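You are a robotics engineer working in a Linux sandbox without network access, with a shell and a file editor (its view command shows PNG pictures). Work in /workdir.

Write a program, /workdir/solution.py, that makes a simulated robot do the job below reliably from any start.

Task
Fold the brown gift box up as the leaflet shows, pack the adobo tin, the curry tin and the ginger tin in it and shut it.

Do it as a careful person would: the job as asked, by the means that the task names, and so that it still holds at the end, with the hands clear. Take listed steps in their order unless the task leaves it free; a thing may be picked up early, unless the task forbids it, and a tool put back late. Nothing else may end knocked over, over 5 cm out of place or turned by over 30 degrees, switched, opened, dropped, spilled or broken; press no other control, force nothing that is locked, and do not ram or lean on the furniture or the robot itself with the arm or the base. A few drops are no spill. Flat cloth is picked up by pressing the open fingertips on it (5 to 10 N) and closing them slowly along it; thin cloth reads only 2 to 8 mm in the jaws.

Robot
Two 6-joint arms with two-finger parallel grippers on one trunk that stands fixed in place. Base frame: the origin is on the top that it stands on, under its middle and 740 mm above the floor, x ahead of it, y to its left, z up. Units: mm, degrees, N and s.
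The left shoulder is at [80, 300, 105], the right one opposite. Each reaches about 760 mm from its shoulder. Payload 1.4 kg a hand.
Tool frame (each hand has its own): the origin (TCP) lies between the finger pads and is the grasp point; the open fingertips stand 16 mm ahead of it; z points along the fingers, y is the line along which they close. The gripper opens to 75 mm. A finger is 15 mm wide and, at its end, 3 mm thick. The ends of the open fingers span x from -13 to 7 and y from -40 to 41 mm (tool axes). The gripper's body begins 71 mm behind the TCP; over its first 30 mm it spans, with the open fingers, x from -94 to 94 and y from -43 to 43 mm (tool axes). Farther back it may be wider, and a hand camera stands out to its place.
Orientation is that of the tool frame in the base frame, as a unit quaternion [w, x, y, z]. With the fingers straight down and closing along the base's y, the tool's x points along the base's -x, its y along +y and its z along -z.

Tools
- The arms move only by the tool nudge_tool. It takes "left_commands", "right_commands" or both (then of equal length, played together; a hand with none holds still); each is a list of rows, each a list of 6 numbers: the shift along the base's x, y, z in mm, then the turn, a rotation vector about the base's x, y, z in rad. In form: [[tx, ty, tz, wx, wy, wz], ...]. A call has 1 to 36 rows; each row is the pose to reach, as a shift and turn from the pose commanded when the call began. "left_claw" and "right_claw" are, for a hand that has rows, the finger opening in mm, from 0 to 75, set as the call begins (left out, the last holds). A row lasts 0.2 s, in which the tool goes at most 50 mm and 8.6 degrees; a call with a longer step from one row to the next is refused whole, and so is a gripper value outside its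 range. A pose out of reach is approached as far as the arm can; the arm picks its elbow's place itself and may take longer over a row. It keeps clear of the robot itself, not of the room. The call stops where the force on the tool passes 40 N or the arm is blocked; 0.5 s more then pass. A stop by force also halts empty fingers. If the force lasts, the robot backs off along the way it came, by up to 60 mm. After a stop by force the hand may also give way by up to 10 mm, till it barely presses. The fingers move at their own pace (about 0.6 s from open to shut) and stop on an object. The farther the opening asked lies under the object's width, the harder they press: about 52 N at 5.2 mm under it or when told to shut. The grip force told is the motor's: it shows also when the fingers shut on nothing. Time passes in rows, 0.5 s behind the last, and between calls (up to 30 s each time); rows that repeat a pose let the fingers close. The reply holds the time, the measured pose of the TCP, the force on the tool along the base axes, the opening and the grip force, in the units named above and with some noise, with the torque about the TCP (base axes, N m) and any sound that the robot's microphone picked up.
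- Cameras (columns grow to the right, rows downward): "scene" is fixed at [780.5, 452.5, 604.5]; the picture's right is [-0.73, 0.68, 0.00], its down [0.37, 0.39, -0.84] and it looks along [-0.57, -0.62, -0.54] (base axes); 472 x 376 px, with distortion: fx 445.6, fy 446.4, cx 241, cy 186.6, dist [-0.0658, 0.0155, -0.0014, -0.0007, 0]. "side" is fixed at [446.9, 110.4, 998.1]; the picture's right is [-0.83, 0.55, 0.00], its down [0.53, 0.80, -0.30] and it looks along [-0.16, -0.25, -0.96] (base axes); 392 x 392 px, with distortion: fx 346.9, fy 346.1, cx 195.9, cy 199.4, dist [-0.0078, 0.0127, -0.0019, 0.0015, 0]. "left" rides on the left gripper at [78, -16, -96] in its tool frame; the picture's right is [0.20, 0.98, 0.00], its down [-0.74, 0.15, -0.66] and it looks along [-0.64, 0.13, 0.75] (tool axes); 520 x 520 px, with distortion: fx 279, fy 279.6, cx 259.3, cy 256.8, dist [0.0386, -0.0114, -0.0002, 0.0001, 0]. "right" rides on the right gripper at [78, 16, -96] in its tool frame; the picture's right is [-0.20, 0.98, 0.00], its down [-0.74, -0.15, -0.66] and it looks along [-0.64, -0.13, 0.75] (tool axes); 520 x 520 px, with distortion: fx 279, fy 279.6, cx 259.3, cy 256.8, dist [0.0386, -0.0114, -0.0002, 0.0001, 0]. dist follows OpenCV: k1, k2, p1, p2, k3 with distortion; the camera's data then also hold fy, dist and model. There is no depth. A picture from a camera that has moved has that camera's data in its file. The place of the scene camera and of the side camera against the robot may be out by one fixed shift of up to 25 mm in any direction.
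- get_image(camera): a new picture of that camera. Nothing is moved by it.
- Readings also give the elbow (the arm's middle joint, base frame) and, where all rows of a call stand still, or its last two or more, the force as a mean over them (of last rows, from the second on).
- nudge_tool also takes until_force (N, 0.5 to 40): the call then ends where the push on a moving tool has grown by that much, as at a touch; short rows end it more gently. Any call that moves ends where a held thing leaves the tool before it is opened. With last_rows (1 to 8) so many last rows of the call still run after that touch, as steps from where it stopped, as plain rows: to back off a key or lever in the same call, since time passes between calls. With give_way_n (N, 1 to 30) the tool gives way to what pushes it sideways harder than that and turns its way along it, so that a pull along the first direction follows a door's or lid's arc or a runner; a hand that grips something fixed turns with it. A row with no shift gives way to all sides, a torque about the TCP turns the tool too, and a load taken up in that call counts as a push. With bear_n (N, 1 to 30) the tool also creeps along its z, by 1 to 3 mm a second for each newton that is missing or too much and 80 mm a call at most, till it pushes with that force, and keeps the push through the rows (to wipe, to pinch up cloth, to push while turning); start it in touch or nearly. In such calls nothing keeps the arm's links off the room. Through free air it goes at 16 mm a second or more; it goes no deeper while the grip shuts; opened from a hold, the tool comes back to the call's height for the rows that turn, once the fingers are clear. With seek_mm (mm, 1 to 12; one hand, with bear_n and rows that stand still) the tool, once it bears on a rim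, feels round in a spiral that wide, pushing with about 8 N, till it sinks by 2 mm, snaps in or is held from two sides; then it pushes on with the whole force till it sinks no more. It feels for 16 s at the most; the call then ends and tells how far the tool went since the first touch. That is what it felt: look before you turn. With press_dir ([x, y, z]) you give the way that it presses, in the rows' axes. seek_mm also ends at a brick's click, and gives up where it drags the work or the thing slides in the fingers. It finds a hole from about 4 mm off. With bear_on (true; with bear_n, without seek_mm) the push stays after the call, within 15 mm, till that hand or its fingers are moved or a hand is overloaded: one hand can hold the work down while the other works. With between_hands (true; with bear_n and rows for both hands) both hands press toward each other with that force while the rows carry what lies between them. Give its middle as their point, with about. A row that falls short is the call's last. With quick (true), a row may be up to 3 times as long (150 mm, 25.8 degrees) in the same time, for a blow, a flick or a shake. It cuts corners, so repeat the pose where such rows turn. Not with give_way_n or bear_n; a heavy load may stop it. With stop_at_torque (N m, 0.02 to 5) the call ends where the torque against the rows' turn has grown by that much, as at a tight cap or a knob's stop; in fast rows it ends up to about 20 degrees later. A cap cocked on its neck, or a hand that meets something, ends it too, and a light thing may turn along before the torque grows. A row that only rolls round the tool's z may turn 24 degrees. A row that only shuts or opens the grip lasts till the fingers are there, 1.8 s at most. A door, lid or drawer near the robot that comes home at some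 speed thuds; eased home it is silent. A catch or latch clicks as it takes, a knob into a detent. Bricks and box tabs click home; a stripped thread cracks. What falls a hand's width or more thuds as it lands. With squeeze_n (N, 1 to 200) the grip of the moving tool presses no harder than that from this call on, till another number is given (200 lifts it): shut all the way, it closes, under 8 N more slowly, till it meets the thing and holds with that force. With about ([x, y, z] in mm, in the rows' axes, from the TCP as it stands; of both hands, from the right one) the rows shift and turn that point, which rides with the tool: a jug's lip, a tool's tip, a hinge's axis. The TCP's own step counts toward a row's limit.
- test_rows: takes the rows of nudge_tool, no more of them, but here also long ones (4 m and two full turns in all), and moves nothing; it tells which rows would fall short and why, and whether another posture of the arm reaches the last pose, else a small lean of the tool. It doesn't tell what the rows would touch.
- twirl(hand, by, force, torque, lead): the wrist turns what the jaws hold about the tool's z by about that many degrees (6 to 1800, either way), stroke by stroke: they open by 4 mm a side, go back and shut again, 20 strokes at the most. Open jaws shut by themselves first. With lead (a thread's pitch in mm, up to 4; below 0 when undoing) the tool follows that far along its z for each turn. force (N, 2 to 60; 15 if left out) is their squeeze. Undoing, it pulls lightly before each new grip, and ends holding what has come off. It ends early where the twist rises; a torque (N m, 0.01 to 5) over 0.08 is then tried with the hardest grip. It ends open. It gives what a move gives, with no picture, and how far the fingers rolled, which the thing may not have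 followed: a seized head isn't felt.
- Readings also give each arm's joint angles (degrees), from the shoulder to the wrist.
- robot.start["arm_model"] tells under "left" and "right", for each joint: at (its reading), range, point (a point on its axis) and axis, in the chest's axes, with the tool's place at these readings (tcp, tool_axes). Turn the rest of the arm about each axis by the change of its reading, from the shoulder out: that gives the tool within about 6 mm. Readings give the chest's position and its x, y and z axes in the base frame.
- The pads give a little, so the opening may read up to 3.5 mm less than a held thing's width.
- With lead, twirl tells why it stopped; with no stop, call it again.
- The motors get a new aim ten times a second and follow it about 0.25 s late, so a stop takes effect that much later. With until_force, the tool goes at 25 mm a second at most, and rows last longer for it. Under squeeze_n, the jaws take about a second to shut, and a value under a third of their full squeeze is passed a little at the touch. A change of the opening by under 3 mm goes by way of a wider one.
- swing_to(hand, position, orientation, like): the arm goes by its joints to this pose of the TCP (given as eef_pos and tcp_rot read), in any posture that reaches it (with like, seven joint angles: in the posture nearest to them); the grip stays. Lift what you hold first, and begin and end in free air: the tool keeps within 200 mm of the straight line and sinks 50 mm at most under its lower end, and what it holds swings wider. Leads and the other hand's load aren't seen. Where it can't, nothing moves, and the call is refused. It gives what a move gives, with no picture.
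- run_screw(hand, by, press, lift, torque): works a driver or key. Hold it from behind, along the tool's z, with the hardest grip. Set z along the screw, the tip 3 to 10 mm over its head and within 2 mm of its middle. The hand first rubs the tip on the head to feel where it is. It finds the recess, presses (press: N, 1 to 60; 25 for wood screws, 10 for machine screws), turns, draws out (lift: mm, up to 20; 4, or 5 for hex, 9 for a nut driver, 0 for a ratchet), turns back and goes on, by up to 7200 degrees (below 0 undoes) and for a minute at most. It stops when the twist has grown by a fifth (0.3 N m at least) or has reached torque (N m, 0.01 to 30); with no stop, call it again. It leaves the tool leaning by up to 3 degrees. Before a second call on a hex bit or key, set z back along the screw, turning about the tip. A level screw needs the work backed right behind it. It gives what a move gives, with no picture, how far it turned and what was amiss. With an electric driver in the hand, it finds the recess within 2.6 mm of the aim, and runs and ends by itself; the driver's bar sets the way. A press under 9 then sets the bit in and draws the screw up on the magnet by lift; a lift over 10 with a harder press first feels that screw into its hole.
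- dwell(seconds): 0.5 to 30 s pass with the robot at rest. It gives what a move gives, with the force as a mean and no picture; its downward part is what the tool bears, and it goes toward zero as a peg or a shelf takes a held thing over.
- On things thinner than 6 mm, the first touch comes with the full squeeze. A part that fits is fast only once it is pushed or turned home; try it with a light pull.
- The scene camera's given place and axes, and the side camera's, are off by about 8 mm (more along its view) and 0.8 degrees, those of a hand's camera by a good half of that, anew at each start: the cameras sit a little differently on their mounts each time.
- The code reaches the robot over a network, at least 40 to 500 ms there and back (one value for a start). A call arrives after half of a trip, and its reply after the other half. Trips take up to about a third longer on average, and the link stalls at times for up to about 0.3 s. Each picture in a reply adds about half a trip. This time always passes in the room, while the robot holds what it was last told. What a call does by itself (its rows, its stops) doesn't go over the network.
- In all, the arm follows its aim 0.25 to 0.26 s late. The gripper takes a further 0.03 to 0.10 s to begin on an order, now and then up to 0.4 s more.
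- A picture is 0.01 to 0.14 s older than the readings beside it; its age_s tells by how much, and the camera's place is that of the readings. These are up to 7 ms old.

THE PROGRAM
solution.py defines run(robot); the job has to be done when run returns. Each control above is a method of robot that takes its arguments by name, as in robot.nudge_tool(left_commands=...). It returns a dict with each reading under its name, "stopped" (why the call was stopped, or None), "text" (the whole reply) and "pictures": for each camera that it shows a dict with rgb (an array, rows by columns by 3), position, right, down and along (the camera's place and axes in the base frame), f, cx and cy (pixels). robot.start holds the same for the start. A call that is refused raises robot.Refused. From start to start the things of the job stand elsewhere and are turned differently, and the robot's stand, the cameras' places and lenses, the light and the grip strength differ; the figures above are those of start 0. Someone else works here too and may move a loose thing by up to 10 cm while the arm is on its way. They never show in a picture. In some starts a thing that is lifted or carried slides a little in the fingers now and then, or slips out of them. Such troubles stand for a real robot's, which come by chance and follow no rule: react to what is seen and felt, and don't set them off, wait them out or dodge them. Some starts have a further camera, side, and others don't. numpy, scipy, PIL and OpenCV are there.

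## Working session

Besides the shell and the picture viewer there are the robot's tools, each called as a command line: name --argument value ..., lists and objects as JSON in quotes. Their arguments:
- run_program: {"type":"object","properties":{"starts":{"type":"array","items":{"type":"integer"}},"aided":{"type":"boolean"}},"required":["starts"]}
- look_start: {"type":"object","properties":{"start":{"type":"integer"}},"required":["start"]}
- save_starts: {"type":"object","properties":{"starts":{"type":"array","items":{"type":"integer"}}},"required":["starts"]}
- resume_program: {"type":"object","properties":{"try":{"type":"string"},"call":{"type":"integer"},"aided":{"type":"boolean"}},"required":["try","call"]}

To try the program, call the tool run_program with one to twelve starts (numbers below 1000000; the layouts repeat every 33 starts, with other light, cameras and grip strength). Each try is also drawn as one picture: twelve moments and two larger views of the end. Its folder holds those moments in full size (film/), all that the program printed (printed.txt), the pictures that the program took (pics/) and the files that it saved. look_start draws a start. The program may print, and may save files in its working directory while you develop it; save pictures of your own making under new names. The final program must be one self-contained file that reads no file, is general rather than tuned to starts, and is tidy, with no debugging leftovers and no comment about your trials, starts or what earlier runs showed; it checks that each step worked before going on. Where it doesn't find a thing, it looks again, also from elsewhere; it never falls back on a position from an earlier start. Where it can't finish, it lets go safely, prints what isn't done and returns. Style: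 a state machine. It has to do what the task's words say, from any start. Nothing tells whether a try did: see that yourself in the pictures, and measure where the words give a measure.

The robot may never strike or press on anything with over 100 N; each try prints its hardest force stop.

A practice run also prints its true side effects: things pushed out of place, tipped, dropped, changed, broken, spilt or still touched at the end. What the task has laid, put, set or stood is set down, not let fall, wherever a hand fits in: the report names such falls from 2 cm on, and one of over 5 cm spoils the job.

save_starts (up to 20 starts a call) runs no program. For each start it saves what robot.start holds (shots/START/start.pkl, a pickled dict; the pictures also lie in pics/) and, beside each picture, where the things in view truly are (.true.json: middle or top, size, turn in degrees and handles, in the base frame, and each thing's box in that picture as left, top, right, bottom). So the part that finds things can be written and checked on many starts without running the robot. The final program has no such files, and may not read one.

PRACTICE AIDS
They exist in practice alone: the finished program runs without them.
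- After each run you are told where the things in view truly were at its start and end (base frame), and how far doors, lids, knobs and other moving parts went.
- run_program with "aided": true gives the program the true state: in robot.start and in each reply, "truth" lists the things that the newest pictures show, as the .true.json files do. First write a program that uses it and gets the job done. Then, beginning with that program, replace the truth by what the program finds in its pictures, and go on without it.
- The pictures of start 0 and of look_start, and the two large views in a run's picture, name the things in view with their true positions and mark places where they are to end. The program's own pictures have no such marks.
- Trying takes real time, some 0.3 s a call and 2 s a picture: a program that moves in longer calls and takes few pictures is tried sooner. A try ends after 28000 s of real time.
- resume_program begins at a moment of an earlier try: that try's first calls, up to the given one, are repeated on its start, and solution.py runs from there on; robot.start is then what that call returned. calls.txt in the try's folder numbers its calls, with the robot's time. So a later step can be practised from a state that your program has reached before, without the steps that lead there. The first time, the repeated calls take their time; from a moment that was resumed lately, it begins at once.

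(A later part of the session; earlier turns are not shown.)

```bash
cd /workdir && cat src/h_job.py
```

```text
# ------------------------------------------------------------------------------------------------------------ the job

class Job(Worker):
    """The state machine.  Each state is a method that does one step, checks it and names the next state."""
    PATIENCE = 14
    LOOKOUTS = [(hand, np.array([x, -SIDE[hand] * y, 0.0])) for x, y in ((300, 150), (280, 560), (460, 300)) for hand in HANDS]

    def __init__(self, robot):
        super().__init__(robot)
        self.state, self.setbacks, self.album = "survey", 0, list(self.views.values())
        self.calibrated, self.creased, self.built, self.packed, self.load, self.shut = [], False, [], {}, None, False
        self.ear_side, self.camera_side, self.packer, self.cramped = 0, 1, "left", False

    # ---- stations

    def ear_hand(self):
        """The hand and the side of the front ear that is nearest to the table's edge."""
        lead = self.frame("right").axes[:, 1] @ self.edge.outward
        self.ear_side = -1 if lead < 0.17 - 0.12 * self.ear_side else 1
        return NAME_OF[-self.ear_side], self.ear_side

    def ear_station(self):
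        hand, side = self.ear_hand()
        needs = [Need(hand, aims_of(TAKE_EAR, LIFT_EAR), side)]
        return self.station(self.world.pose, needs, (0, 220, 0), (EAR_SPOT * [1, side, 1], 0, 0), jut=40)

    def regrip_station(self, hand, side):
        needs = [Need(hand, aims_of(LIFT_EAR, take_raised_ear(50)), side)]
        return self.station((*self.world.pose[:2], 90 + self.edge.heading), needs, (190, 200, 30))

    def bend_station(self, hand, side):
        work = [*aims_of(take_raised_ear(80)[-1:], BEND_FRONT), BEND_FRONT[-1].aims[-1].backed(45).shifted(30 * UP)]
        needs = [Need(hand, work, side), Need(self.near, aims_of(take_wall(30, 0, 0, self.camera_side)))]
        return self.station(self.world.pose, needs, (120, 160, 25), stay=True)

    def turn_plan(self):
        """The camera's side, the place for turning the blank end for end and the angle to turn it by."""
        plans = []
        yaw = self.world.pose[2]
        ahead = (self.mirrored((0, 0, 288))[2] + self.edge.heading - yaw) % 360
        for camera in (1, -1):
            for angle in (ahead, ahead - 360):
                place, room = self.station((*self.mirrored((310, -170, 0))[:2], yaw), [Need(self.near, [wall_aim(0, 0, camera)])],
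                                           (90, 220, 0), sweep=np.linspace(0, angle, 7))
                plans.append((room - abs(angle) / 40, camera, place, angle))
        return max(plans, key=lambda plan: plan[0])

    def lid_station(self):
        needs = [Need(self.near, [wall_aim(0, 0, self.camera_side)]),
                 Need(self.far, aims_of(TAKE_FLAT_LID, raise_lid(0), crease_back(lid_aim(92))))]
        wish = self.mirrored((355, -205, 288)) + [0, 0, self.edge.heading]
        return self.station(wish, needs, (60, 200, 20), (WING_SPOT * [1, SIDE[self.far], 1], 28, 70), jut=15)

    def side_gestures(self, hand):
        inward, backward, lean = (38, 0, 15) if hand == self.far else (20, 12, 25)
        return sweep_ears(inward, backward, self.world.angle(hand + " back ear")), lift_side(lean)

    def side_station(self, hand):
        hold, wish = (HOLD_FRONT, (305, -255, 268)) if hand == self.far else (SIDE_GRIP, (375, -165, 245))
        work = aims_of(*self.side_gestures(hand), CREASE_EARS, ROLL_SIDE, PRESS_SIDE, NUDGE_BACK if hand == self.far else [])
        return self.station(self.mirrored(wish), [Need(OTHER[hand], [hold]), Need(hand, work[::2])], jut=5)

    def packing_station(self):
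        needs = [Need(self.far, [SIDE_GRIP]), Need(self.packer, [aim for spot in TIN_SPOTS for aim in put_tin(*spot)[::2]])]
        both, room = self.station(self.mirrored((350, -150, 256)), needs + self.wing_needs())
        return (both, room) if room > 16 else self.station(self.mirrored((310, -150, 268)), needs, stay=True)

    def slant(self, hand):
        return 45 if hand == self.far else 60

    def wing_needs(self):
        return [Need(hand, [*aims_of(take_wing(-5, self.slant(hand))), *(wing_aim(wing, -5, self.slant(hand)) for wing in (70, 98))])
                for hand in HANDS]

    def wing_station(self):
        return self.station(self.mirrored((360, -150, 252)), [*self.wing_needs(), Need(self.far, [SIDE_GRIP])], stay=True)

    def tuck_station(self):
        needs = [*(Need(hand, [wing_aim(98, 45, self.slant(hand))]) for hand in HANDS),
                 Need(self.near, aims_of(CATCH_LID, PRESS_LID[:1], STEADY[1:])), Need(self.far, aims_of(take_flap(70), tuck_flap())[::2])]
        return self.station(self.mirrored((365, -150, 266)), needs, jut=0)

    # ---- looking

    def find_blank(self):
        self.world.expect_pose((280, 0, 90), 20, 0.02)
        self.world.expect_pose(self.world.search(self.album, np.array([290, 0, 180]), (170, 450, 180)), 25, 0.02)
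        return max(self.world.correct(view) or 0 for view in sorted(self.album, key=lambda view: view.camera in HANDS)) > 0.55

    def find_surroundings(self):
        """Finds the table's edge, the tins and the board that they stand on in a row; gives whether all were found."""
        views = [self.world.orient(view) for view in self.album]
        self.edge = TableEdge.find(views, self.world.box())
        for name in TINS:
            for choice in ([view for view in views if view.camera in self.fixed], views):
                place = find_tin(choice, name, np.array([200, 150, 0]), 620, 4, edge=self.edge)
                if place is not None:
                    self.tins[name] = place
                    break
        if len(self.tins) < len(TINS) or not self.edge:
            return False
        places = np.array(list(self.tins.values()))[:, :2]
        along = np.linalg.svd(places - places.mean(0))[2][0]
        self.board = Frame((*places.mean(0), math.degrees(math.atan2(along[1], along[0]))))
        return True

    def look_round(self, found):
        """Adds pictures from more and more places to the album until a search succeeds in them."""
        for hand, spot in self.LOOKOUTS:
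            if found():
                return
            self.album += [self.view_of(hand, spot), *map(self.body.picture, self.fixed)]
            self.park(hand)
        if not found():
            raise Trouble("the blank, a tin or the table's edge is not in sight")

    def floor_under(self, place):
        if self.is_inside(place):
            return CARD
        return BOARD_HEIGHT if (abs(self.board.inside(place)[:2]) < (50, 140)).all() else 0

    def is_inside(self, place):
        return len(self.built) == 2 and (abs(Frame(self.world.pose).inside(place)[:2]) < (52, 84)).all()

    def spot_tin(self, views, name, centre, reach):
        """Where the views show a tin within reach of a centre, on the board, on the table or in the box; else None."""
        views = [self.world.orient(view) for view in views]
        rough = find_tin(views, name, centre, reach, 2 + reach // 200, CARD, self.edge)
        return rough if rough is None else find_tin(views, name, rough, 20, 1.5, self.floor_under(rough))

    def seek_tin(self, name, centre):
        """Looks for a tin with the fixed cameras, then with a hand, round where it should be, in the box and all over."""
        place = self.spot_tin(map(self.body.picture, self.fixed), name, centre, 600)
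        for hand, spot in [(self.packer, centre), (self.packer, self.world.box().centre), *self.LOOKOUTS]:
            if place is not None:
                return place
            place = self.spot_tin([self.view_of(hand, spot)], name, spot, 300)
            if hand != self.packer:
                self.park(hand)
        raise Trouble(f"the {name} is not in sight")

    def calibrate(self, hand):
        """Measures an arm's true geometry from pictures of the flat blank."""
        views = [self.views[hand]]
        for _ in range(7):
            self.inspect(hand, np.r_[self.world.at[hand + " arm"], self.world.at[hand]], 50)
            views.append(self.views[hand])
        self.world.sight_fingertips(views)
        self.park(hand)
        self.album += views[1:]
        self.calibrated.append(hand)

    def lid_lean(self):
        return self.world.angle("back") + self.world.angle("lid") - 90

    def present(self, *names):
        return {name: self.world.angle(name) for name in names}

    def is_rolled(self, hand):
        """Whether the inner wall of a hand's side has been rolled over before."""
        return self.world.angle(hand + " top") + self.world.angle(hand + " inner") > 60

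    def confirm(self, name, least):
        if self.world.angle(name) < least:
            raise Trouble(f"the crease '{name}' stands at only {self.world.angle(name):.0f} degrees")

    # ---- states

    def survey(self):
        """Finds the things, chooses the side to work on and measures the arms."""
        if not self.calibrated:
            self.look_round(self.find_blank)
            self.look_round(self.find_surroundings)
            self.packer = "left" if self.board.origin[1] > 0 else "right"
            middle = (self.world.pose[1] + self.board.origin[1]) / 2
            self.near = self.packer if abs(middle) > 270 else OTHER[self.packer]
            self.far, self.camera_side = OTHER[self.near], SIDE[self.near]
        for hand in (self.near, self.far):
            if hand not in self.calibrated:
                self.calibrate(hand)
        self.look(*self.fixed)
        self.look_round(self.find_surroundings)
        return "drag_to_edge"

    def drag_to_edge(self):
        """Slides the blank until a front ear hangs over the table's edge, where a finger fits under it."""
        for _ in range(7):
            station, _ = self.ear_station()
            way = (station - self.world.pose) * [1, 1, 0]
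            if -20 < way @ self.edge.outward < 7 and norm(way) < 40:
                return "lift_ear"
            self.drag(way - 5 * unit(way))
        raise Trouble("the blank does not slide to the table's edge")

    def drag_plan(self, way):
        """The hand and the spot on the base for dragging the blank, and as much of the way as that hand can go."""
        plans = []
        for hand in HANDS:
            for spot in DRAG_SPOTS:
                shares = np.array([0, 0.35, 0.7, 1])
                rooms = np.min(self.rooms(self.world.pose + np.outer(shares, way), [Need(hand, [spot, spot.shifted(45 * UP)], 1)]), axis=0)
                plans += [(min(*rooms[:i + 1], 20) + 15 * shares[i] - norm(spot.tip) / 30, hand, spot, shares[i]) for i in (1, 2, 3)]
        _, hand, spot, share = max(plans, key=lambda plan: plan[0])
        return hand, Frame(self.world.pose).place(spot), way * share

    def drag(self, way):
        before, (hand, spot, way) = self.world.pose, self.drag_plan(way)
        self.park(OTHER[hand])
        self.travel(hand, spot.shifted(45 * UP), 75)
        self.locate(spread=3, rocking=0.02)
        if norm(self.world.pose - before) > 15:
            return
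        pull = spot.pushing(14 * (0.7 * unit(way) - UP))
        self.body.move(hand, spot.shifted(8 * UP), hold=0)
        self.body.move(hand, spot.pushing(-14 * UP), mm=6)
        self.body.move(hand, pull, pull.shifted(way), mm=15)
        self.body.relax(hand)
        self.body.move(hand, self.body.aim(hand).shifted(60 * UP))
        self.world.expect_pose(before + 0.8 * way, 20)
        self.locate(hand, spread=6 + 0.15 * norm(way), rocking=0.02)

    def lift_ear(self):
        """Takes the overhanging ear, folds it up and pulls the blank back onto the table by it."""
        hand, side = self.ear_hand()
        ear = NAME_OF[side] + " front ear"
        self.park(OTHER[hand])
        self.take(hand, TAKE_EAR, "the ear", side=side)
        self.perform(hand, LIFT_EAR, side)
        self.world.expect_angles({ear: 88}, 5)
        self.carry(hand, self.regrip_station(hand, side)[0])
        self.release(hand, 50, 50)
        self.locate(hand, spread=12, creases={ear: 50})
        self.confirm(ear, 25)
        return "bend_front"

    def bend_front(self):
        """Folds the front wall up by its raised ear."""
        side = max(NAME_OF, key=lambda side: self.world.angle(NAME_OF[side] + " front ear"))
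        hand, ear = NAME_OF[-side], NAME_OF[side] + " front ear"
        self.take(hand, take_raised_ear(self.world.angle(ear)), "the ear", side=side)
        self.carry(hand, self.bend_station(hand, side)[0])
        self.perform(hand, BEND_FRONT, side)
        self.release(hand, 30, 45, 30 * UP)
        self.locate(hand, spread=12, creases={"front": 31, ear: 49})
        self.confirm("front", 18)
        return "turn_round"

    def hold_front(self, u, skew, camera):
        self.take(self.near, take_wall(self.world.angle("front"), u, skew, camera), "the front wall")
        self.world.expect_angles({"front": 88}, 3)

    def turn_round(self):
        """Turns the blank by its front wall, so that the lid lies away from the robot with a wing over the table's edge."""
        _, self.camera_side, place, angle = self.turn_plan()
        self.park(self.far)
        self.hold_front(0, 0, self.camera_side)
        if abs(angle) > 30:
            self.carry(self.near, place)
            self.carry(self.near, *(place + [0, 0, part] for part in np.linspace(0, angle, 11)[1:]), moment=0.1 * np.sign(angle))
        self.carry(self.near, self.lid_station()[0])
        self.seat(self.near, 8)
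        self.locate(self.far, spread=12, rocking=1)
        return "raise_back"

    def raise_back(self):
        """Folds the back wall up by the lid."""
        back = self.world.angle("back")
        self.take(self.far, TAKE_FLAT_LID if back < 20 else take_raised_lid(back, self.world.angle("lid")), "the lid")
        self.perform(self.far, raise_lid(back))
        self.release(self.near, 60, 85)
        self.world.expect_angles({"lid": 0}, 5)
        self.locate(self.near, spread=10, rocking=1, creases={"back": 92, "front": 50})
        self.confirm("back", 70)
        return "crease_back"

    def crease_back(self):
        """Bends the back wall far over for a while, so that it stays upright afterwards."""
        self.perform(self.far, crease_back(self.frame(self.far).local(self.body.pose(self.far))))
        self.release(self.far, 60, 100)
        self.world.expect_angles({"lid": 0, "left wing": 0, "right wing": 0}, 4)
        self.locate(*HANDS, spread=6, creases={"back": 85, "front": 48, "left back ear": -20, "right back ear": -20})
        self.confirm("back", 75)
        self.creased = True
        return "fold_ears"

    def side_hand(self):
        """The hand whose side of the box is the next to build."""
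        return self.near if self.built else self.far

    def hold_side(self):
        self.take(self.far, TAKE_SIDE, "the side wall", 5, 14)

    def present_side(self, hand):
        """The other hand takes the box, if it hasn't got it, and holds it down where this one can build its side."""
        if OTHER[hand] in self.holders:
< truncated lines 298-331 >
...h brings its tabs over their slots, and slides down it until they click."""
        clicks = self.body.clicks
        for squeeze in (8, 6, 11, 8):
            self.body.grip(hand, 24, hold=0, squeeze_n=200)
            self.perform(hand, PINCH_SIDE)
            if 5 < self.body.gap(hand) < 11:
                self.body.grip(hand, 0, hold=3, squeeze_n=squeeze)
                self.perform(hand, SINK_SIDE)
            self.body.relax(hand)
            if self.body.clicks > clicks:
                break
        self.check_grip(hand, "the doubled side wall", 5, 11)
        self.body.grip(hand, 30, squeeze_n=200)
        self.perform(hand, PRESS_SIDE)
        if self.body.clicks == clicks:
            raise Trouble("the side wall's tabs have not clicked")

    def roll_side(self):
        """Raises the outer wall, rolls the inner wall over the ears and presses its tabs home."""
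        hand = self.side_hand()
        self.present_side(hand)
        if not self.built:
            self.do(hand, NUDGE_BACK)
        if self.is_rolled(hand):
            self.do(hand, RESUME_ROLL)
        else:
            self.raise_side(hand)
            self.perform(hand, ROLL_SIDE)
        self.world.expect_angles({hand + " outer": 55, hand + " top": 48, hand + " inner": 65}, 8)
        self.sink_tabs(hand)
        self.world.expect_angles({f"{hand} {panel}": 90 for panel in ("front ear", "back ear", "top", "inner")}, 1.5)
        self.world.expect_angles({hand + " outer": 90, "front": 86, "back": 86}, 3)
        self.release(OTHER[hand])
        self.locate(hand, creases={hand + " outer": 90})
        self.confirm(hand + " outer", 80)
        self.built.append(hand)
        return "fetch_tin" if len(self.built) == 2 else "fold_ears"

    def shift_box(self, station):
        if norm((station - self.world.pose) * [1, 1, 3]) > 25:
            self.park(self.near)
            self.hold_side()
            self.carry(self.far, station)
            self.seat(self.far, 3)
            self.release(self.far, 35)
            self.locate(self.far, spread=10)

    def tin_grip(self, place, axes):
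        """A grip on a tin with the lean of these axes, from the direction that leaves most room."""
        turned = turn_about(2, np.arange(0, 360, 10.0)) @ axes
        grips = Aim(place + 2 * UP - turned @ TIN_GRIP, turned)
        planner, rooms = self.planner(self.packer), []
        for lift in (0, 70):
            joints, room = self.body.arms[self.packer].solve(grips.shifted(lift * UP))
            shape = self.body.balls(self.packer, joints, 75)
            rooms += [room, 2 * planner.fixed_clearance(shape) + 25, 2 * planner.box.gap_to(shape.part(MOVING)) + 15]
        best = (np.minimum(rooms, 40).min(0) + 0.1 * np.minimum(rooms, 60).mean(0)).argmax()
        return Aim(grips.place[best], turned[best])

    def free_spot(self):
        """The farthest of the tins' usual spots in the box that is free, else the freest place."""
        spots = np.vstack([TIN_SPOTS, [(f, u) for f in (-3, 12, 22) for u in range(-59, 50, 9)]])
        taken = np.array([(0, 999), *self.packed.values()])
        distances = norm(spots[:, None] + (0, 8) - taken).min(1)
        return spots[np.minimum(distances, 44).argmax()]

    def note_tin(self, name, place):
        self.tins.pop(name, None)
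        if self.is_inside(place):
            self.packed[name] = self.frame(self.packer).inside(place)[:2]
        else:
            self.tins[name] = place

    def fetch_tin(self):
        """Picks up the next tin that isn't in the box."""
        hand, name = self.packer, next(name for name in TINS if name not in self.packed)
        if not self.packed:
            self.shift_box(self.packing_station()[0])
        self.park(OTHER[hand])
        axes = self.frame(hand).place(put_tin(*self.free_spot())[-1]).axes
        place = self.tins.pop(name, None)
        for _ in range(4):
            if place is None:
                place = self.seek_tin(name, self.body.pose(hand).tip * [1, 1, 0])
            if self.is_inside(place):
                self.note_tin(name, place)
                return self.next_step()
            self.travel(hand, self.tin_grip(place, axes).shifted(70 * UP), 75)
            expected, place = place, self.spot_tin([self.body.picture(hand)], name, place, 150)
            if place is not None and norm(place - expected) < 12:
                break
        else:
            raise Trouble(f"the {name} does not stay in its place")
        grip = self.tin_grip(place, axes)
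        self.travel(hand, grip.shifted(40 * UP), margin=10)
        self.body.move(hand, grip, mm=12)
        self.body.grip(hand, 0, squeeze_n=30, hold=4)
        self.check_grip(hand, "the " + name, *TIN_GAPS)
        self.load = name
        self.body.move(hand, grip.shifted(45 * UP), mm=15)
        return "stow_tin"

    def stow_tin(self):
        """Sets the held tin down in the box, and looks whether it stands there."""
        hand, name, way = self.packer, self.load, put_tin(*self.free_spot())
        self.approach(hand, [Stroke(way)], load=28)
        self.check_grip(hand, "the " + name, *TIN_GAPS)
        self.perform(hand, [Stroke(way[1:], mm=12)])
        self.body.relax(hand)
        self.body.grip(hand, 59, squeeze_n=200)
        self.load = None
        self.perform(hand, [Stroke([way[-1].shifted(22 * UP), *way[2:0:-1]])])
        views = [self.body.picture(hand)]
        self.perform(hand, [Stroke(way[:1])])
        self.locate(spread=3)
        place = self.spot_tin(views, name, self.frame(hand).place(way[-1]).tip, 60)
        self.note_tin(name, self.seek_tin(name, self.world.box().centre) if place is None else place)
        return self.next_step()

    def both(self, aims, poses, claw=None):
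        """Takes each hand through its aims, in step, while the box goes through these poses."""
        paths = {hand: self.body.line(hand, [Frame(pose, SIDE[hand]).place(aim) for aim, pose in zip(aims[hand], poses)], 40, 8)
                 for hand in HANDS}
        self.body.play(paths, dict.fromkeys(HANDS, claw))

    def leave_wing(self, hand):
        self.release(hand, 16, 35, self.frame(hand).axes @ (0, 45, 10))

    def take_wings(self):
        """Both hands take a wing each; gives the wings' angles as they are held."""
        wings = {hand: max(0, self.world.angle(hand + " wing")) for hand in HANDS}
        takes = {hand: take_wing(self.lid_lean(), self.slant(hand), wings[hand]) for hand in HANDS}
        for hand in HANDS:
            self.approach(hand, takes[hand])
        for hand in HANDS:
            self.perform(hand, takes[hand][1:2])
        self.both({hand: takes[hand][2].aims * 4 for hand in HANDS}, [self.world.pose] * 4, 0)
        for hand in HANDS:
            self.check_grip(hand, "a wing")
        self.holders = list(HANDS)
        return {hand: max(22, wing) for hand, wing in wings.items()}

    def fold_wings(self):
        """Folds both wings at once, and lowers the lid by them until the side walls keep them in."""
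        if self.lid_lean() < 12:
            self.shift_box(self.wing_station()[0])
        self.locate(*HANDS, spread=2, creases=self.present("lid", "left wing", "right wing"))
        wings, lean = self.take_wings(), self.lid_lean()
        start, end, upright = self.world.pose, self.tuck_station()[0], min(lean, 0)
        steps = np.linspace(0, 1, 16)[1:]
        self.both({hand: [wing_aim(wings[hand] + (98 - wings[hand]) * share, lean + (upright - lean) * min(1, 3 * share), self.slant(hand))
                          for share in steps] for hand in HANDS}, [start] * len(steps))
        lids = upright + (45 - upright) * steps
        self.both({hand: [wing_aim(98, lid, self.slant(hand), push=1.5) for lid in lids] for hand in HANDS},
                  start + np.outer(ramp(lids, 10, 45), end - start))
        self.body.move(self.far, self.body.aim(self.far).pushing(-5 * UP))
        self.world.expect_angles({"left wing": 93, "right wing": 93, "lid": 45}, 5)
        self.world.expect_angles({"back": 88}, 2)
        self.world.expect_pose(end, 8)
        self.leave_wing(self.near)
        self.locate(spread=8)
        self.perform(self.near, CATCH_LID)
        self.leave_wing(self.far)
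        self.holders.append(self.near)
        self.locate(spread=4)
        self.perform(self.near, LOWER_LID)
        return self.press_lid()

    def press_lid(self):
        """Presses the lid home, and looks where it comes to rest."""
        if self.near not in self.holders:
            self.do(self.near, REACH_LID)
        self.perform(self.near, PRESS_LID)
        self.leave(self.near)
        tucked = self.world.angle("flap") > 78
        self.world.expect_angles({"back": 90, "left wing": 89, "right wing": 89}, 1.5)
        self.locate(self.near, self.far, spread=12, creases={"lid": 91 if tucked else 66, "flap": 87 if tucked else self.world.angle("flap")})
        self.confirm("lid", 84 if tucked else 55)
        self.shut = tucked and self.world.angle("flap") > 78
        return "finish" if self.shut else "tuck"

    def tuck(self):
        """One hand steadies the box while the other bends the flap and lowers it in behind the front wall."""
        flap = max(0, self.world.angle("flap"))
        self.do(self.near, STEADY)
        self.holders.append(self.near)
        self.take(self.far, take_flap(self.lid_lean(), flap), "the flap")
        self.perform(self.far, tuck_flap(flap))
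        self.holders.clear()
        self.body.relax(self.near)
        self.body.move(self.near, self.body.aim(self.near).shifted(self.frame(self.near).axes @ (0, 15, 70)))
        self.locate(self.far, spread=5, creases={"lid": 70, "flap": 95})
        self.confirm("flap", 78)
        return "press_lid"

    def finish(self):
        for hand in HANDS:
            self.park(hand)
        return None

    def next_step(self):
        """The state that follows from what is done and from how the box stands."""
        angle = self.world.angle
        if len(self.calibrated) < 2 or not self.edge:
            return "survey"
        if not self.creased and angle("front") < 18:
            return "bend_front" if max(angle("left front ear"), angle("right front ear")) > 25 else "drag_to_edge"
        if not self.creased:
            return "turn_round"
        if len(self.built) < 2:
            ears = min(angle(f"{self.side_hand()} {end} ear") for end in ("front", "back"))
            return "roll_side" if ears > 82 or self.is_rolled(self.side_hand()) else "fold_ears"
        if len(self.packed) < len(TINS):
            return "stow_tin" if self.load else "fetch_tin"
        if self.lid_lean() < 50:
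            return "fold_wings"
        return "finish" if self.shut else "press_lid" if angle("flap") > 78 else "tuck"

    def shapes(self):
        """Crease angles that the box may have come to in the present stage of the work."""
        if not self.creased:
            return [{"back": back, "front": min(50, self.world.angle("front"))} for back in (0, 30, 55, 80)]
        if len(self.built) < 2:
            names = [f"{self.side_hand()} {panel}" for panel in ("outer", "top", "inner")]
            return [dict(zip(names, angles)) for angles in ((0, 0, 0), (35, 0, 0), (55, 48, 65), (90, 90, 90))]
        return [{"lid": lid, "left wing": wing, "right wing": wing} for lid, wing in ((0, 0), (0, 50), (25, 55), (66, 89), (91, 89))]

    def recover(self):
        """After a setback: lets go of the box, looks at all its loose creases and goes on from what they show."""
        if not TIN_GAPS[0] < self.body.gap(self.packer) < TIN_GAPS[1]:
            self.load = None
        free = [hand for hand in (self.near, self.far) if not (self.load and hand == self.packer)]
        self.let_go(free)
        if self.calibrated:
            fast = tuple(f"{hand} {panel}" for hand in self.built for panel in ("front ear", "back ear", "outer", "inner"))
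            self.world.track([self.body.picture(camera) for camera in self.fixed], 15, 0.3, self.shapes())
            self.locate(*free, spread=8, creases=self.present(*(name for name in NAMES[1:] if not name.endswith(("top", *fast)))))
        movable = self.world.angle("front") > 18 and self.lid_lean() < 12 and not self.load
        return "fetch_box" if self.cramped and movable else self.next_step()

    def fetch_box(self):
        """Slides the box toward where both hands can work on it, by whichever grip can get it farthest."""
        now, grips = self.world.pose, [(SIDE[hand], TAKE_SIDE, 5, 14) for hand in self.built]
        if len(self.built) < 2:
            grips += [(1, take_wall(self.world.angle("front"), u, -0.4 * u, camera), 0.8, 5) for u in (-55, 0, 55) for camera in (1, -1)]
        home = self.mirrored((320, -190, 268) + self.random.normal(size=3) * (15, 20, 4))
        home, _ = self.station((*home[:2], home[2] if self.creased else now[2]), [], (60, 100, 10))
        poses, plans = now + np.outer([0, 0.35, 0.7, 1], home - now), []
        for hand in HANDS:
            for side, gesture, *gaps in grips:
                taking = np.min(self.rooms(poses[:1], [Need(hand, aims_of(gesture), side)]))
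                rooms = np.min(self.rooms(poses, [Need(hand, gesture[-1].aims, side)]), axis=0)
                plans += [(min(taking, *rooms[:i + 1], 20) + 5 * i, hand, side, gesture, gaps, poses[i]) for i in (1, 2, 3)]
        _, hand, side, gesture, gaps, station = max(plans, key=lambda plan: plan[0])
        self.park(OTHER[hand])
        self.take(hand, gesture, "the box", *gaps, side=side)
        self.carry(hand, station)
        self.seat(hand, 3)
        self.release(hand)
        self.locate(hand, spread=12, creases=self.present("front"))
        return self.next_step()

    def give_up(self):
        """Sets down what is held, takes the hands clear and says what isn't done."""
        undone = {"folding the box up": len(self.built) < 2, **{"packing the " + name: name not in self.packed for name in TINS},
                  "shutting the box": not self.shut}
        print("Not done:", ", ".join(step for step, left in undone.items() if left) or "taking the hands clear")
        with contextlib.suppress(Trouble):
            if self.load:
                aim = self.body.aim(self.packer)
                self.body.move(self.packer, aim.shifted((12 - aim.tip[2]) * UP), mm=8)
                self.holders.append(self.packer)
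        with contextlib.suppress(Trouble):
            self.let_go(HANDS)
        for hand in HANDS:
            with contextlib.suppress(Trouble):
                self.park(hand)
        return None

    def step(self):
        try:
            self.state = getattr(self, self.state)()
        except Trouble as trouble:
            print(f"{self.state}: {trouble}")
            self.setbacks, self.cramped = self.setbacks + 1, isinstance(trouble, Cramped)
            self.state = "recover" if self.setbacks < self.PATIENCE else "give_up"


def run(robot):
    job = Job(robot)
    while job.state:
        job.step()
```

```bash
cd /workdir && sed -n 292,336p src/h_job.py && cat src/c_box.py && cat dev/b.sh dev/rs.py dev/ed.py
```

```text
    def hold_side(self):
        self.take(self.far, TAKE_SIDE, "the side wall", 5, 14)

    def present_side(self, hand):
        """The other hand takes the box, if it hasn't got it, and holds it down where this one can build its side."""
        if OTHER[hand] in self.holders:
            return
        self.park(hand)
        if self.built:
            self.hold_side()
        else:
            self.hold_front(60, -28, -1)
        self.carry(OTHER[hand], self.side_station(hand)[0])
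        self.seat(OTHER[hand], 12)
        self.locate(hand, spread=10, rocking=0.6, creases=self.present(hand + " back ear"))

    def fold_ears(self):
        """Folds both ears of a side far in, so that they stay square to their walls."""
        hand = self.side_hand()
        ears = (hand + " front ear", hand + " back ear")
        self.present_side(hand)
        self.do(hand, self.side_gestures(hand)[0])
        self.perform(hand, CREASE_EARS)
        self.locate(hand, spread=3, creases={"back": 82, **dict.fromkeys(ears, 95)})
        for ear in ears:
            self.confirm(ear, 82)
        return "roll_side"

    def raise_side(self, hand):
        """The holding hand tips the box, which lifts the side wall's free end so that the other gets under it."""
        holder, lift = OTHER[hand], self.side_gestures(hand)[1]
        self.approach(hand, lift)
        frame, held = self.frame(hand), self.body.aim(holder)
        self.body.move(holder, held.turned(turn(9 * SIDE[hand] * frame.axes[:, 0]), frame.point((0, -103, 0))).pushing())
        self.perform(hand, lift[1:2])
        self.body.play({hand: self.body.line(hand, [frame.place(lift[2].aims[0])], 10), holder: self.body.line(holder, [held.pushing(), held], 10)})
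        self.perform(hand, lift[3:])

    def sink_tabs(self, hand):
        """Pinches the doubled wall, which brings its tabs over their slots, and slides down it until they click."""
        clicks = self.body.clicks
        for squeeze in (8, 6, 11, 8):
            self.body.grip(hand, 24, hold=0, squeeze_n=200)
            self.perform(hand, PINCH_SIDE)
            if 5 < self.body.gap(hand) < 11:


# ---------------------------------------------------------------------------------------------------------------- box

CARD = 3.0


def mirrored(half):
    return half + [(f, -u) for f, u in half[::-1]]


def blank_panels():
    """Each panel of the flat blank: its parent, a point and the direction of its crease, and its outline (f, u)."""
    ear = [(66, 100), (126.5, 100), (125, 135), (110, 160), (66, 160)]
    wing = [(-131.5, 92), (-132, 100), (-137.5, 111), (-149.7, 125.3), (-166, 138.5), (-185, 148), (-226.5, 148), (-247.3, 94), (-247.3, 92)]
    panels = {
        "base": (None, (0, 0), (0, 0), mirrored([(64, 103.3), (-64, 103.3)])),
        "front": ("base", (64, 0), (0, -1), mirrored([(117.5, 0.1), (120.7, 7.8), (129, 11), (129, 100), (64, 100)])),
        "back": ("base", (-64, 0), (0, 1), mirrored([(-64, 100), (-129, 100)])),
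        "lid": ("back", (-129, 0), (0, 1), mirrored([(-129, 92), (-254.3, 92)])),
        "flap": ("lid", (-254.3, 0), (0, 1), mirrored([(-254.3, 87.4), (-294, 87.4), (-306, 82.5), (-312, 70)])),
    }
    for side, sign in SIDE.items():
        for name, parent, crease, outline in (
                ("front ear", "front", 100, ear),
                ("back ear", "back", 100, [(-f, u) for f, u in ear]),
                ("outer", "base", 103.3, [(65.4, 103.3), (65.4, 168.4), (-65.4, 168.4), (-65.4, 103.3)]),
                ("top", side + " outer", 168.4, [(61.2, 168.4), (61.2, 175.2), (-61.2, 175.2), (-61.2, 168.4)]),
                ("inner", side + " top", 175.2, [(60, 175.2), (60, 238), (-60, 238), (-60, 175.2)]),
                ("wing", "lid", 92, wing)):
            panels[f"{side} {name}"] = (parent, (0, sign * crease), (sign, 0), [(f, sign * u) for f, u in outline])
    return panels


PANELS = blank_panels()
NAMES = list(PANELS)


def anticlockwise(outline):
    outline = np.array(outline, np.float32)
    return outline.astype(float)[::1 if cv2.contourArea(outline, True) > 0 else -1]


def sides_of(outline):
    """The start, end and right-hand normal of each side of a polygon."""
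    ends = np.roll(outline, -1, axis=0)
    return zip(outline, ends, unit((ends - outline)[:, ::-1] * [1, -1]))


def panel_bounds():
    """Half planes (normal, offset) that enclose each panel, the same number for all."""
    hulls = [anticlockwise(cv2.convexHull(np.array(outline, np.float32))[:, 0]) for *_, outline in PANELS.values()]
    most = max(len(hull) for hull in hulls)
    return np.array([np.resize([(*normal, -normal @ start) for start, _, normal in sides_of(hull)], (most, 3)) for hull in hulls])


def rim_points(step=6):
    """Points along all outlines: (f, u), the outward normal, the panel's number and the number of the straight edge."""
    sides = [(panel, *side) for panel, (*_, outline) in enumerate(PANELS.values())
             for side in sides_of(anticlockwise(outline)) if norm(side[1] - side[0]) > step]
    rows = np.array([(*(start + (end - start) * share), *normal, panel, edge)
                     for edge, (panel, start, end, normal) in enumerate(sides)
                     for count in [int(norm(end - start) / step)] for share in (np.arange(count) + 0.5) / count])
    return rows[:, :2], rows[:, 2:4], rows[:, 4].astype(int), rows[:, 5].astype(int)


def lineage(name):
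    return {name} | lineage(PANELS[name][0]) if name else set()


BOUNDS = panel_bounds()
RIM, RIM_NORMAL, RIM_PANEL, RIM_EDGE = rim_points()
PIVOTS = np.array([(*pivot, CARD / 2) for _, pivot, _, _ in PANELS.values()])
CREASES = np.array([(*direction, 0) for _, _, direction, _ in PANELS.values()], float)
MOVED_BY = np.array([[crease in lineage(name) for crease in NAMES] for name in NAMES])


class Box:
    """The box's panels in space, for a pose (x, y, yaw, z, tilt about x, tilt about y) and the crease angles."""

    def __init__(self, pose, angles):
        self.centre = np.array([pose[0], pose[1], pose[3]])
        turns, shifts = [turn([pose[4], pose[5], 0]) @ Frame(pose[:3]).axes], [self.centre]
        for name, own, pivot in list(zip(NAMES, turn(CREASES * angles[:, None]), PIVOTS))[1:]:
            parent = NAMES.index(PANELS[name][0])
            turns.append(turns[parent] @ own)
            shifts.append(turns[parent] @ (pivot - own @ pivot) + shifts[parent])
        self.turns, self.shifts = np.array(turns), np.array(shifts)

    def points(self, panels, flat):
        """Where points of the flat blank, each on one of these panels, are now."""
        return np.einsum("nij,nj->ni", self.turns[panels], flat) + self.shifts[panels]

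    def rim(self, outward=0):
        return self.points(RIM_PANEL, np.c_[RIM + outward * RIM_NORMAL, np.zeros(len(RIM))])

    def local(self, points):
        """The points in each panel's coordinates, with heights from the middle of the card: (panel, point, 3)."""
        return (np.reshape(points, (1, -1, 3)) - self.shifts[:, None]) @ self.turns - CARD / 2 * UP

    @staticmethod
    def outside(local):
        return (local[..., :2] @ np.swapaxes(BOUNDS[..., :2], 1, 2) + BOUNDS[:, None, :, 2]).max(-1)

    def gap_to(self, balls):
        local = self.local(balls.centres)
        away = np.hypot(np.maximum(self.outside(local), 0), local[..., 2]).min(0) - CARD / 2
        return (away.reshape(balls.centres.shape[:-1]) - balls.radii).min(-1)

    def hits(self, eye, points, margin=0.0):
        """How far behind each point the line of sight through it meets each panel; infinite where it misses."""
        start, ends = self.local(eye), self.local(points)
        share = start[..., 2] / (start[..., 2] - ends[..., 2] + 1e-9)
        met = (share > 0) & (self.outside(start + (ends - start) * share[..., None]) < margin)
        return np.where(met, (share - 1) * norm(points - eye), np.inf)

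    def motions(self, panels, points):
        """How the points move for a unit change of each pose value and crease angle: (point, value, 3)."""
        every = np.arange(len(NAMES))
        axes = np.vstack([UP, AHEAD, ALONG, np.einsum("nij,nj->ni", self.turns, CREASES)])
        pivots = np.vstack([np.tile(self.centre, (3, 1)), self.points(every, PIVOTS)])
        moved = np.c_[np.ones((len(points), 3)), MOVED_BY[panels]]
        swings = np.radians(np.cross(axes, points[:, None] - pivots)) * moved[..., None]
        shifts = np.tile(np.eye(3), (len(points), 1, 1))
        return np.concatenate([shifts[:, :2], swings[:, :1], shifts[:, 2:], swings[:, 1:]], axis=1)
#!/bin/bash
# b.sh [extra files]: development build
cd /workdir; cat src/*.py dev/debug.py "$@" > solution.py; python3 -c "exec(open('solution.py').read())"
"""rs.py RUN START CALL STATE [STOP_STATE] [extra.py ...] : build solution.py that goes on at any call of a try"""
exec(open('/workdir/dev/load.py').read()); exec(open('/workdir/dev/debug.py').read())
import subprocess
run_,s,call,state=int(sys.argv[1]),int(sys.argv[2]),int(sys.argv[3]),sys.argv[4]
rest=sys.argv[5:]; extra=[a for a in rest if a.endswith('.py')]; stop=[a for a in rest if not a.endswith('.py')]
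d=rdir(run_,s); snaps={int(os.path.basename(f).split('_')[1]):f for f in sorted(glob.glob(d+'/snap_*.pkl'),key=os.path.getmtime)}
n=max(k for k in snaps if k<=call); rec=Recorder.__new__(Recorder); job=loaded(open(snaps[n],'rb').read(),rec)
if n<call:
    log=[e for e in rlog(d)['log'] if e['n']<=call]
    job.body.sent,job.body.goal,job.body.lead=log[-1]['sent']; job.world.set_mean(log[-1]['mean'].copy())
    pics=[e for e in log if e['kind']=='get_image']
    if pics: job.world.covariance=pics[-1]['cov'].astype(float)
    job.body.reply=dict([e for e in log if e['kind']!='get_image'][-1]['reply'],pictures=0)
else: job.body.reply=dict(job.body.reply,pictures=0)
job.state,job.calls=state,call
open('/workdir/tmp/snap.py','w').write(f"SNAP = {base64.b85encode(dumped(job)).decode()!r}\nSTOP_AT = {stop[0] if stop else None!r}\n")
subprocess.run(['/workdir/dev/b.sh','/workdir/tmp/snap.py',*extra]); print(os.path.basename(d),call,os.path.getsize('/workdir/solution.py'))
def edit(p,*pairs):
    p='/workdir/src/'+p if '/' not in p else p
    s=open(p).read()
    for a,b in pairs:
        assert s.count(a)==1,(p,a[:70],s.count(a)); s=s.replace(a,b)
    open(p,'w').write(s)
def between(p,start,end,new):
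    p='/workdir/src/'+p if '/' not in p else p
    s=open(p).read(); assert s.count(start)==1,(start,s.count(start)); i=s.index(start); j=s.index(end,i+1) if end else len(s)
    open(p,'w').write(s[:i]+new+s[j:])
```

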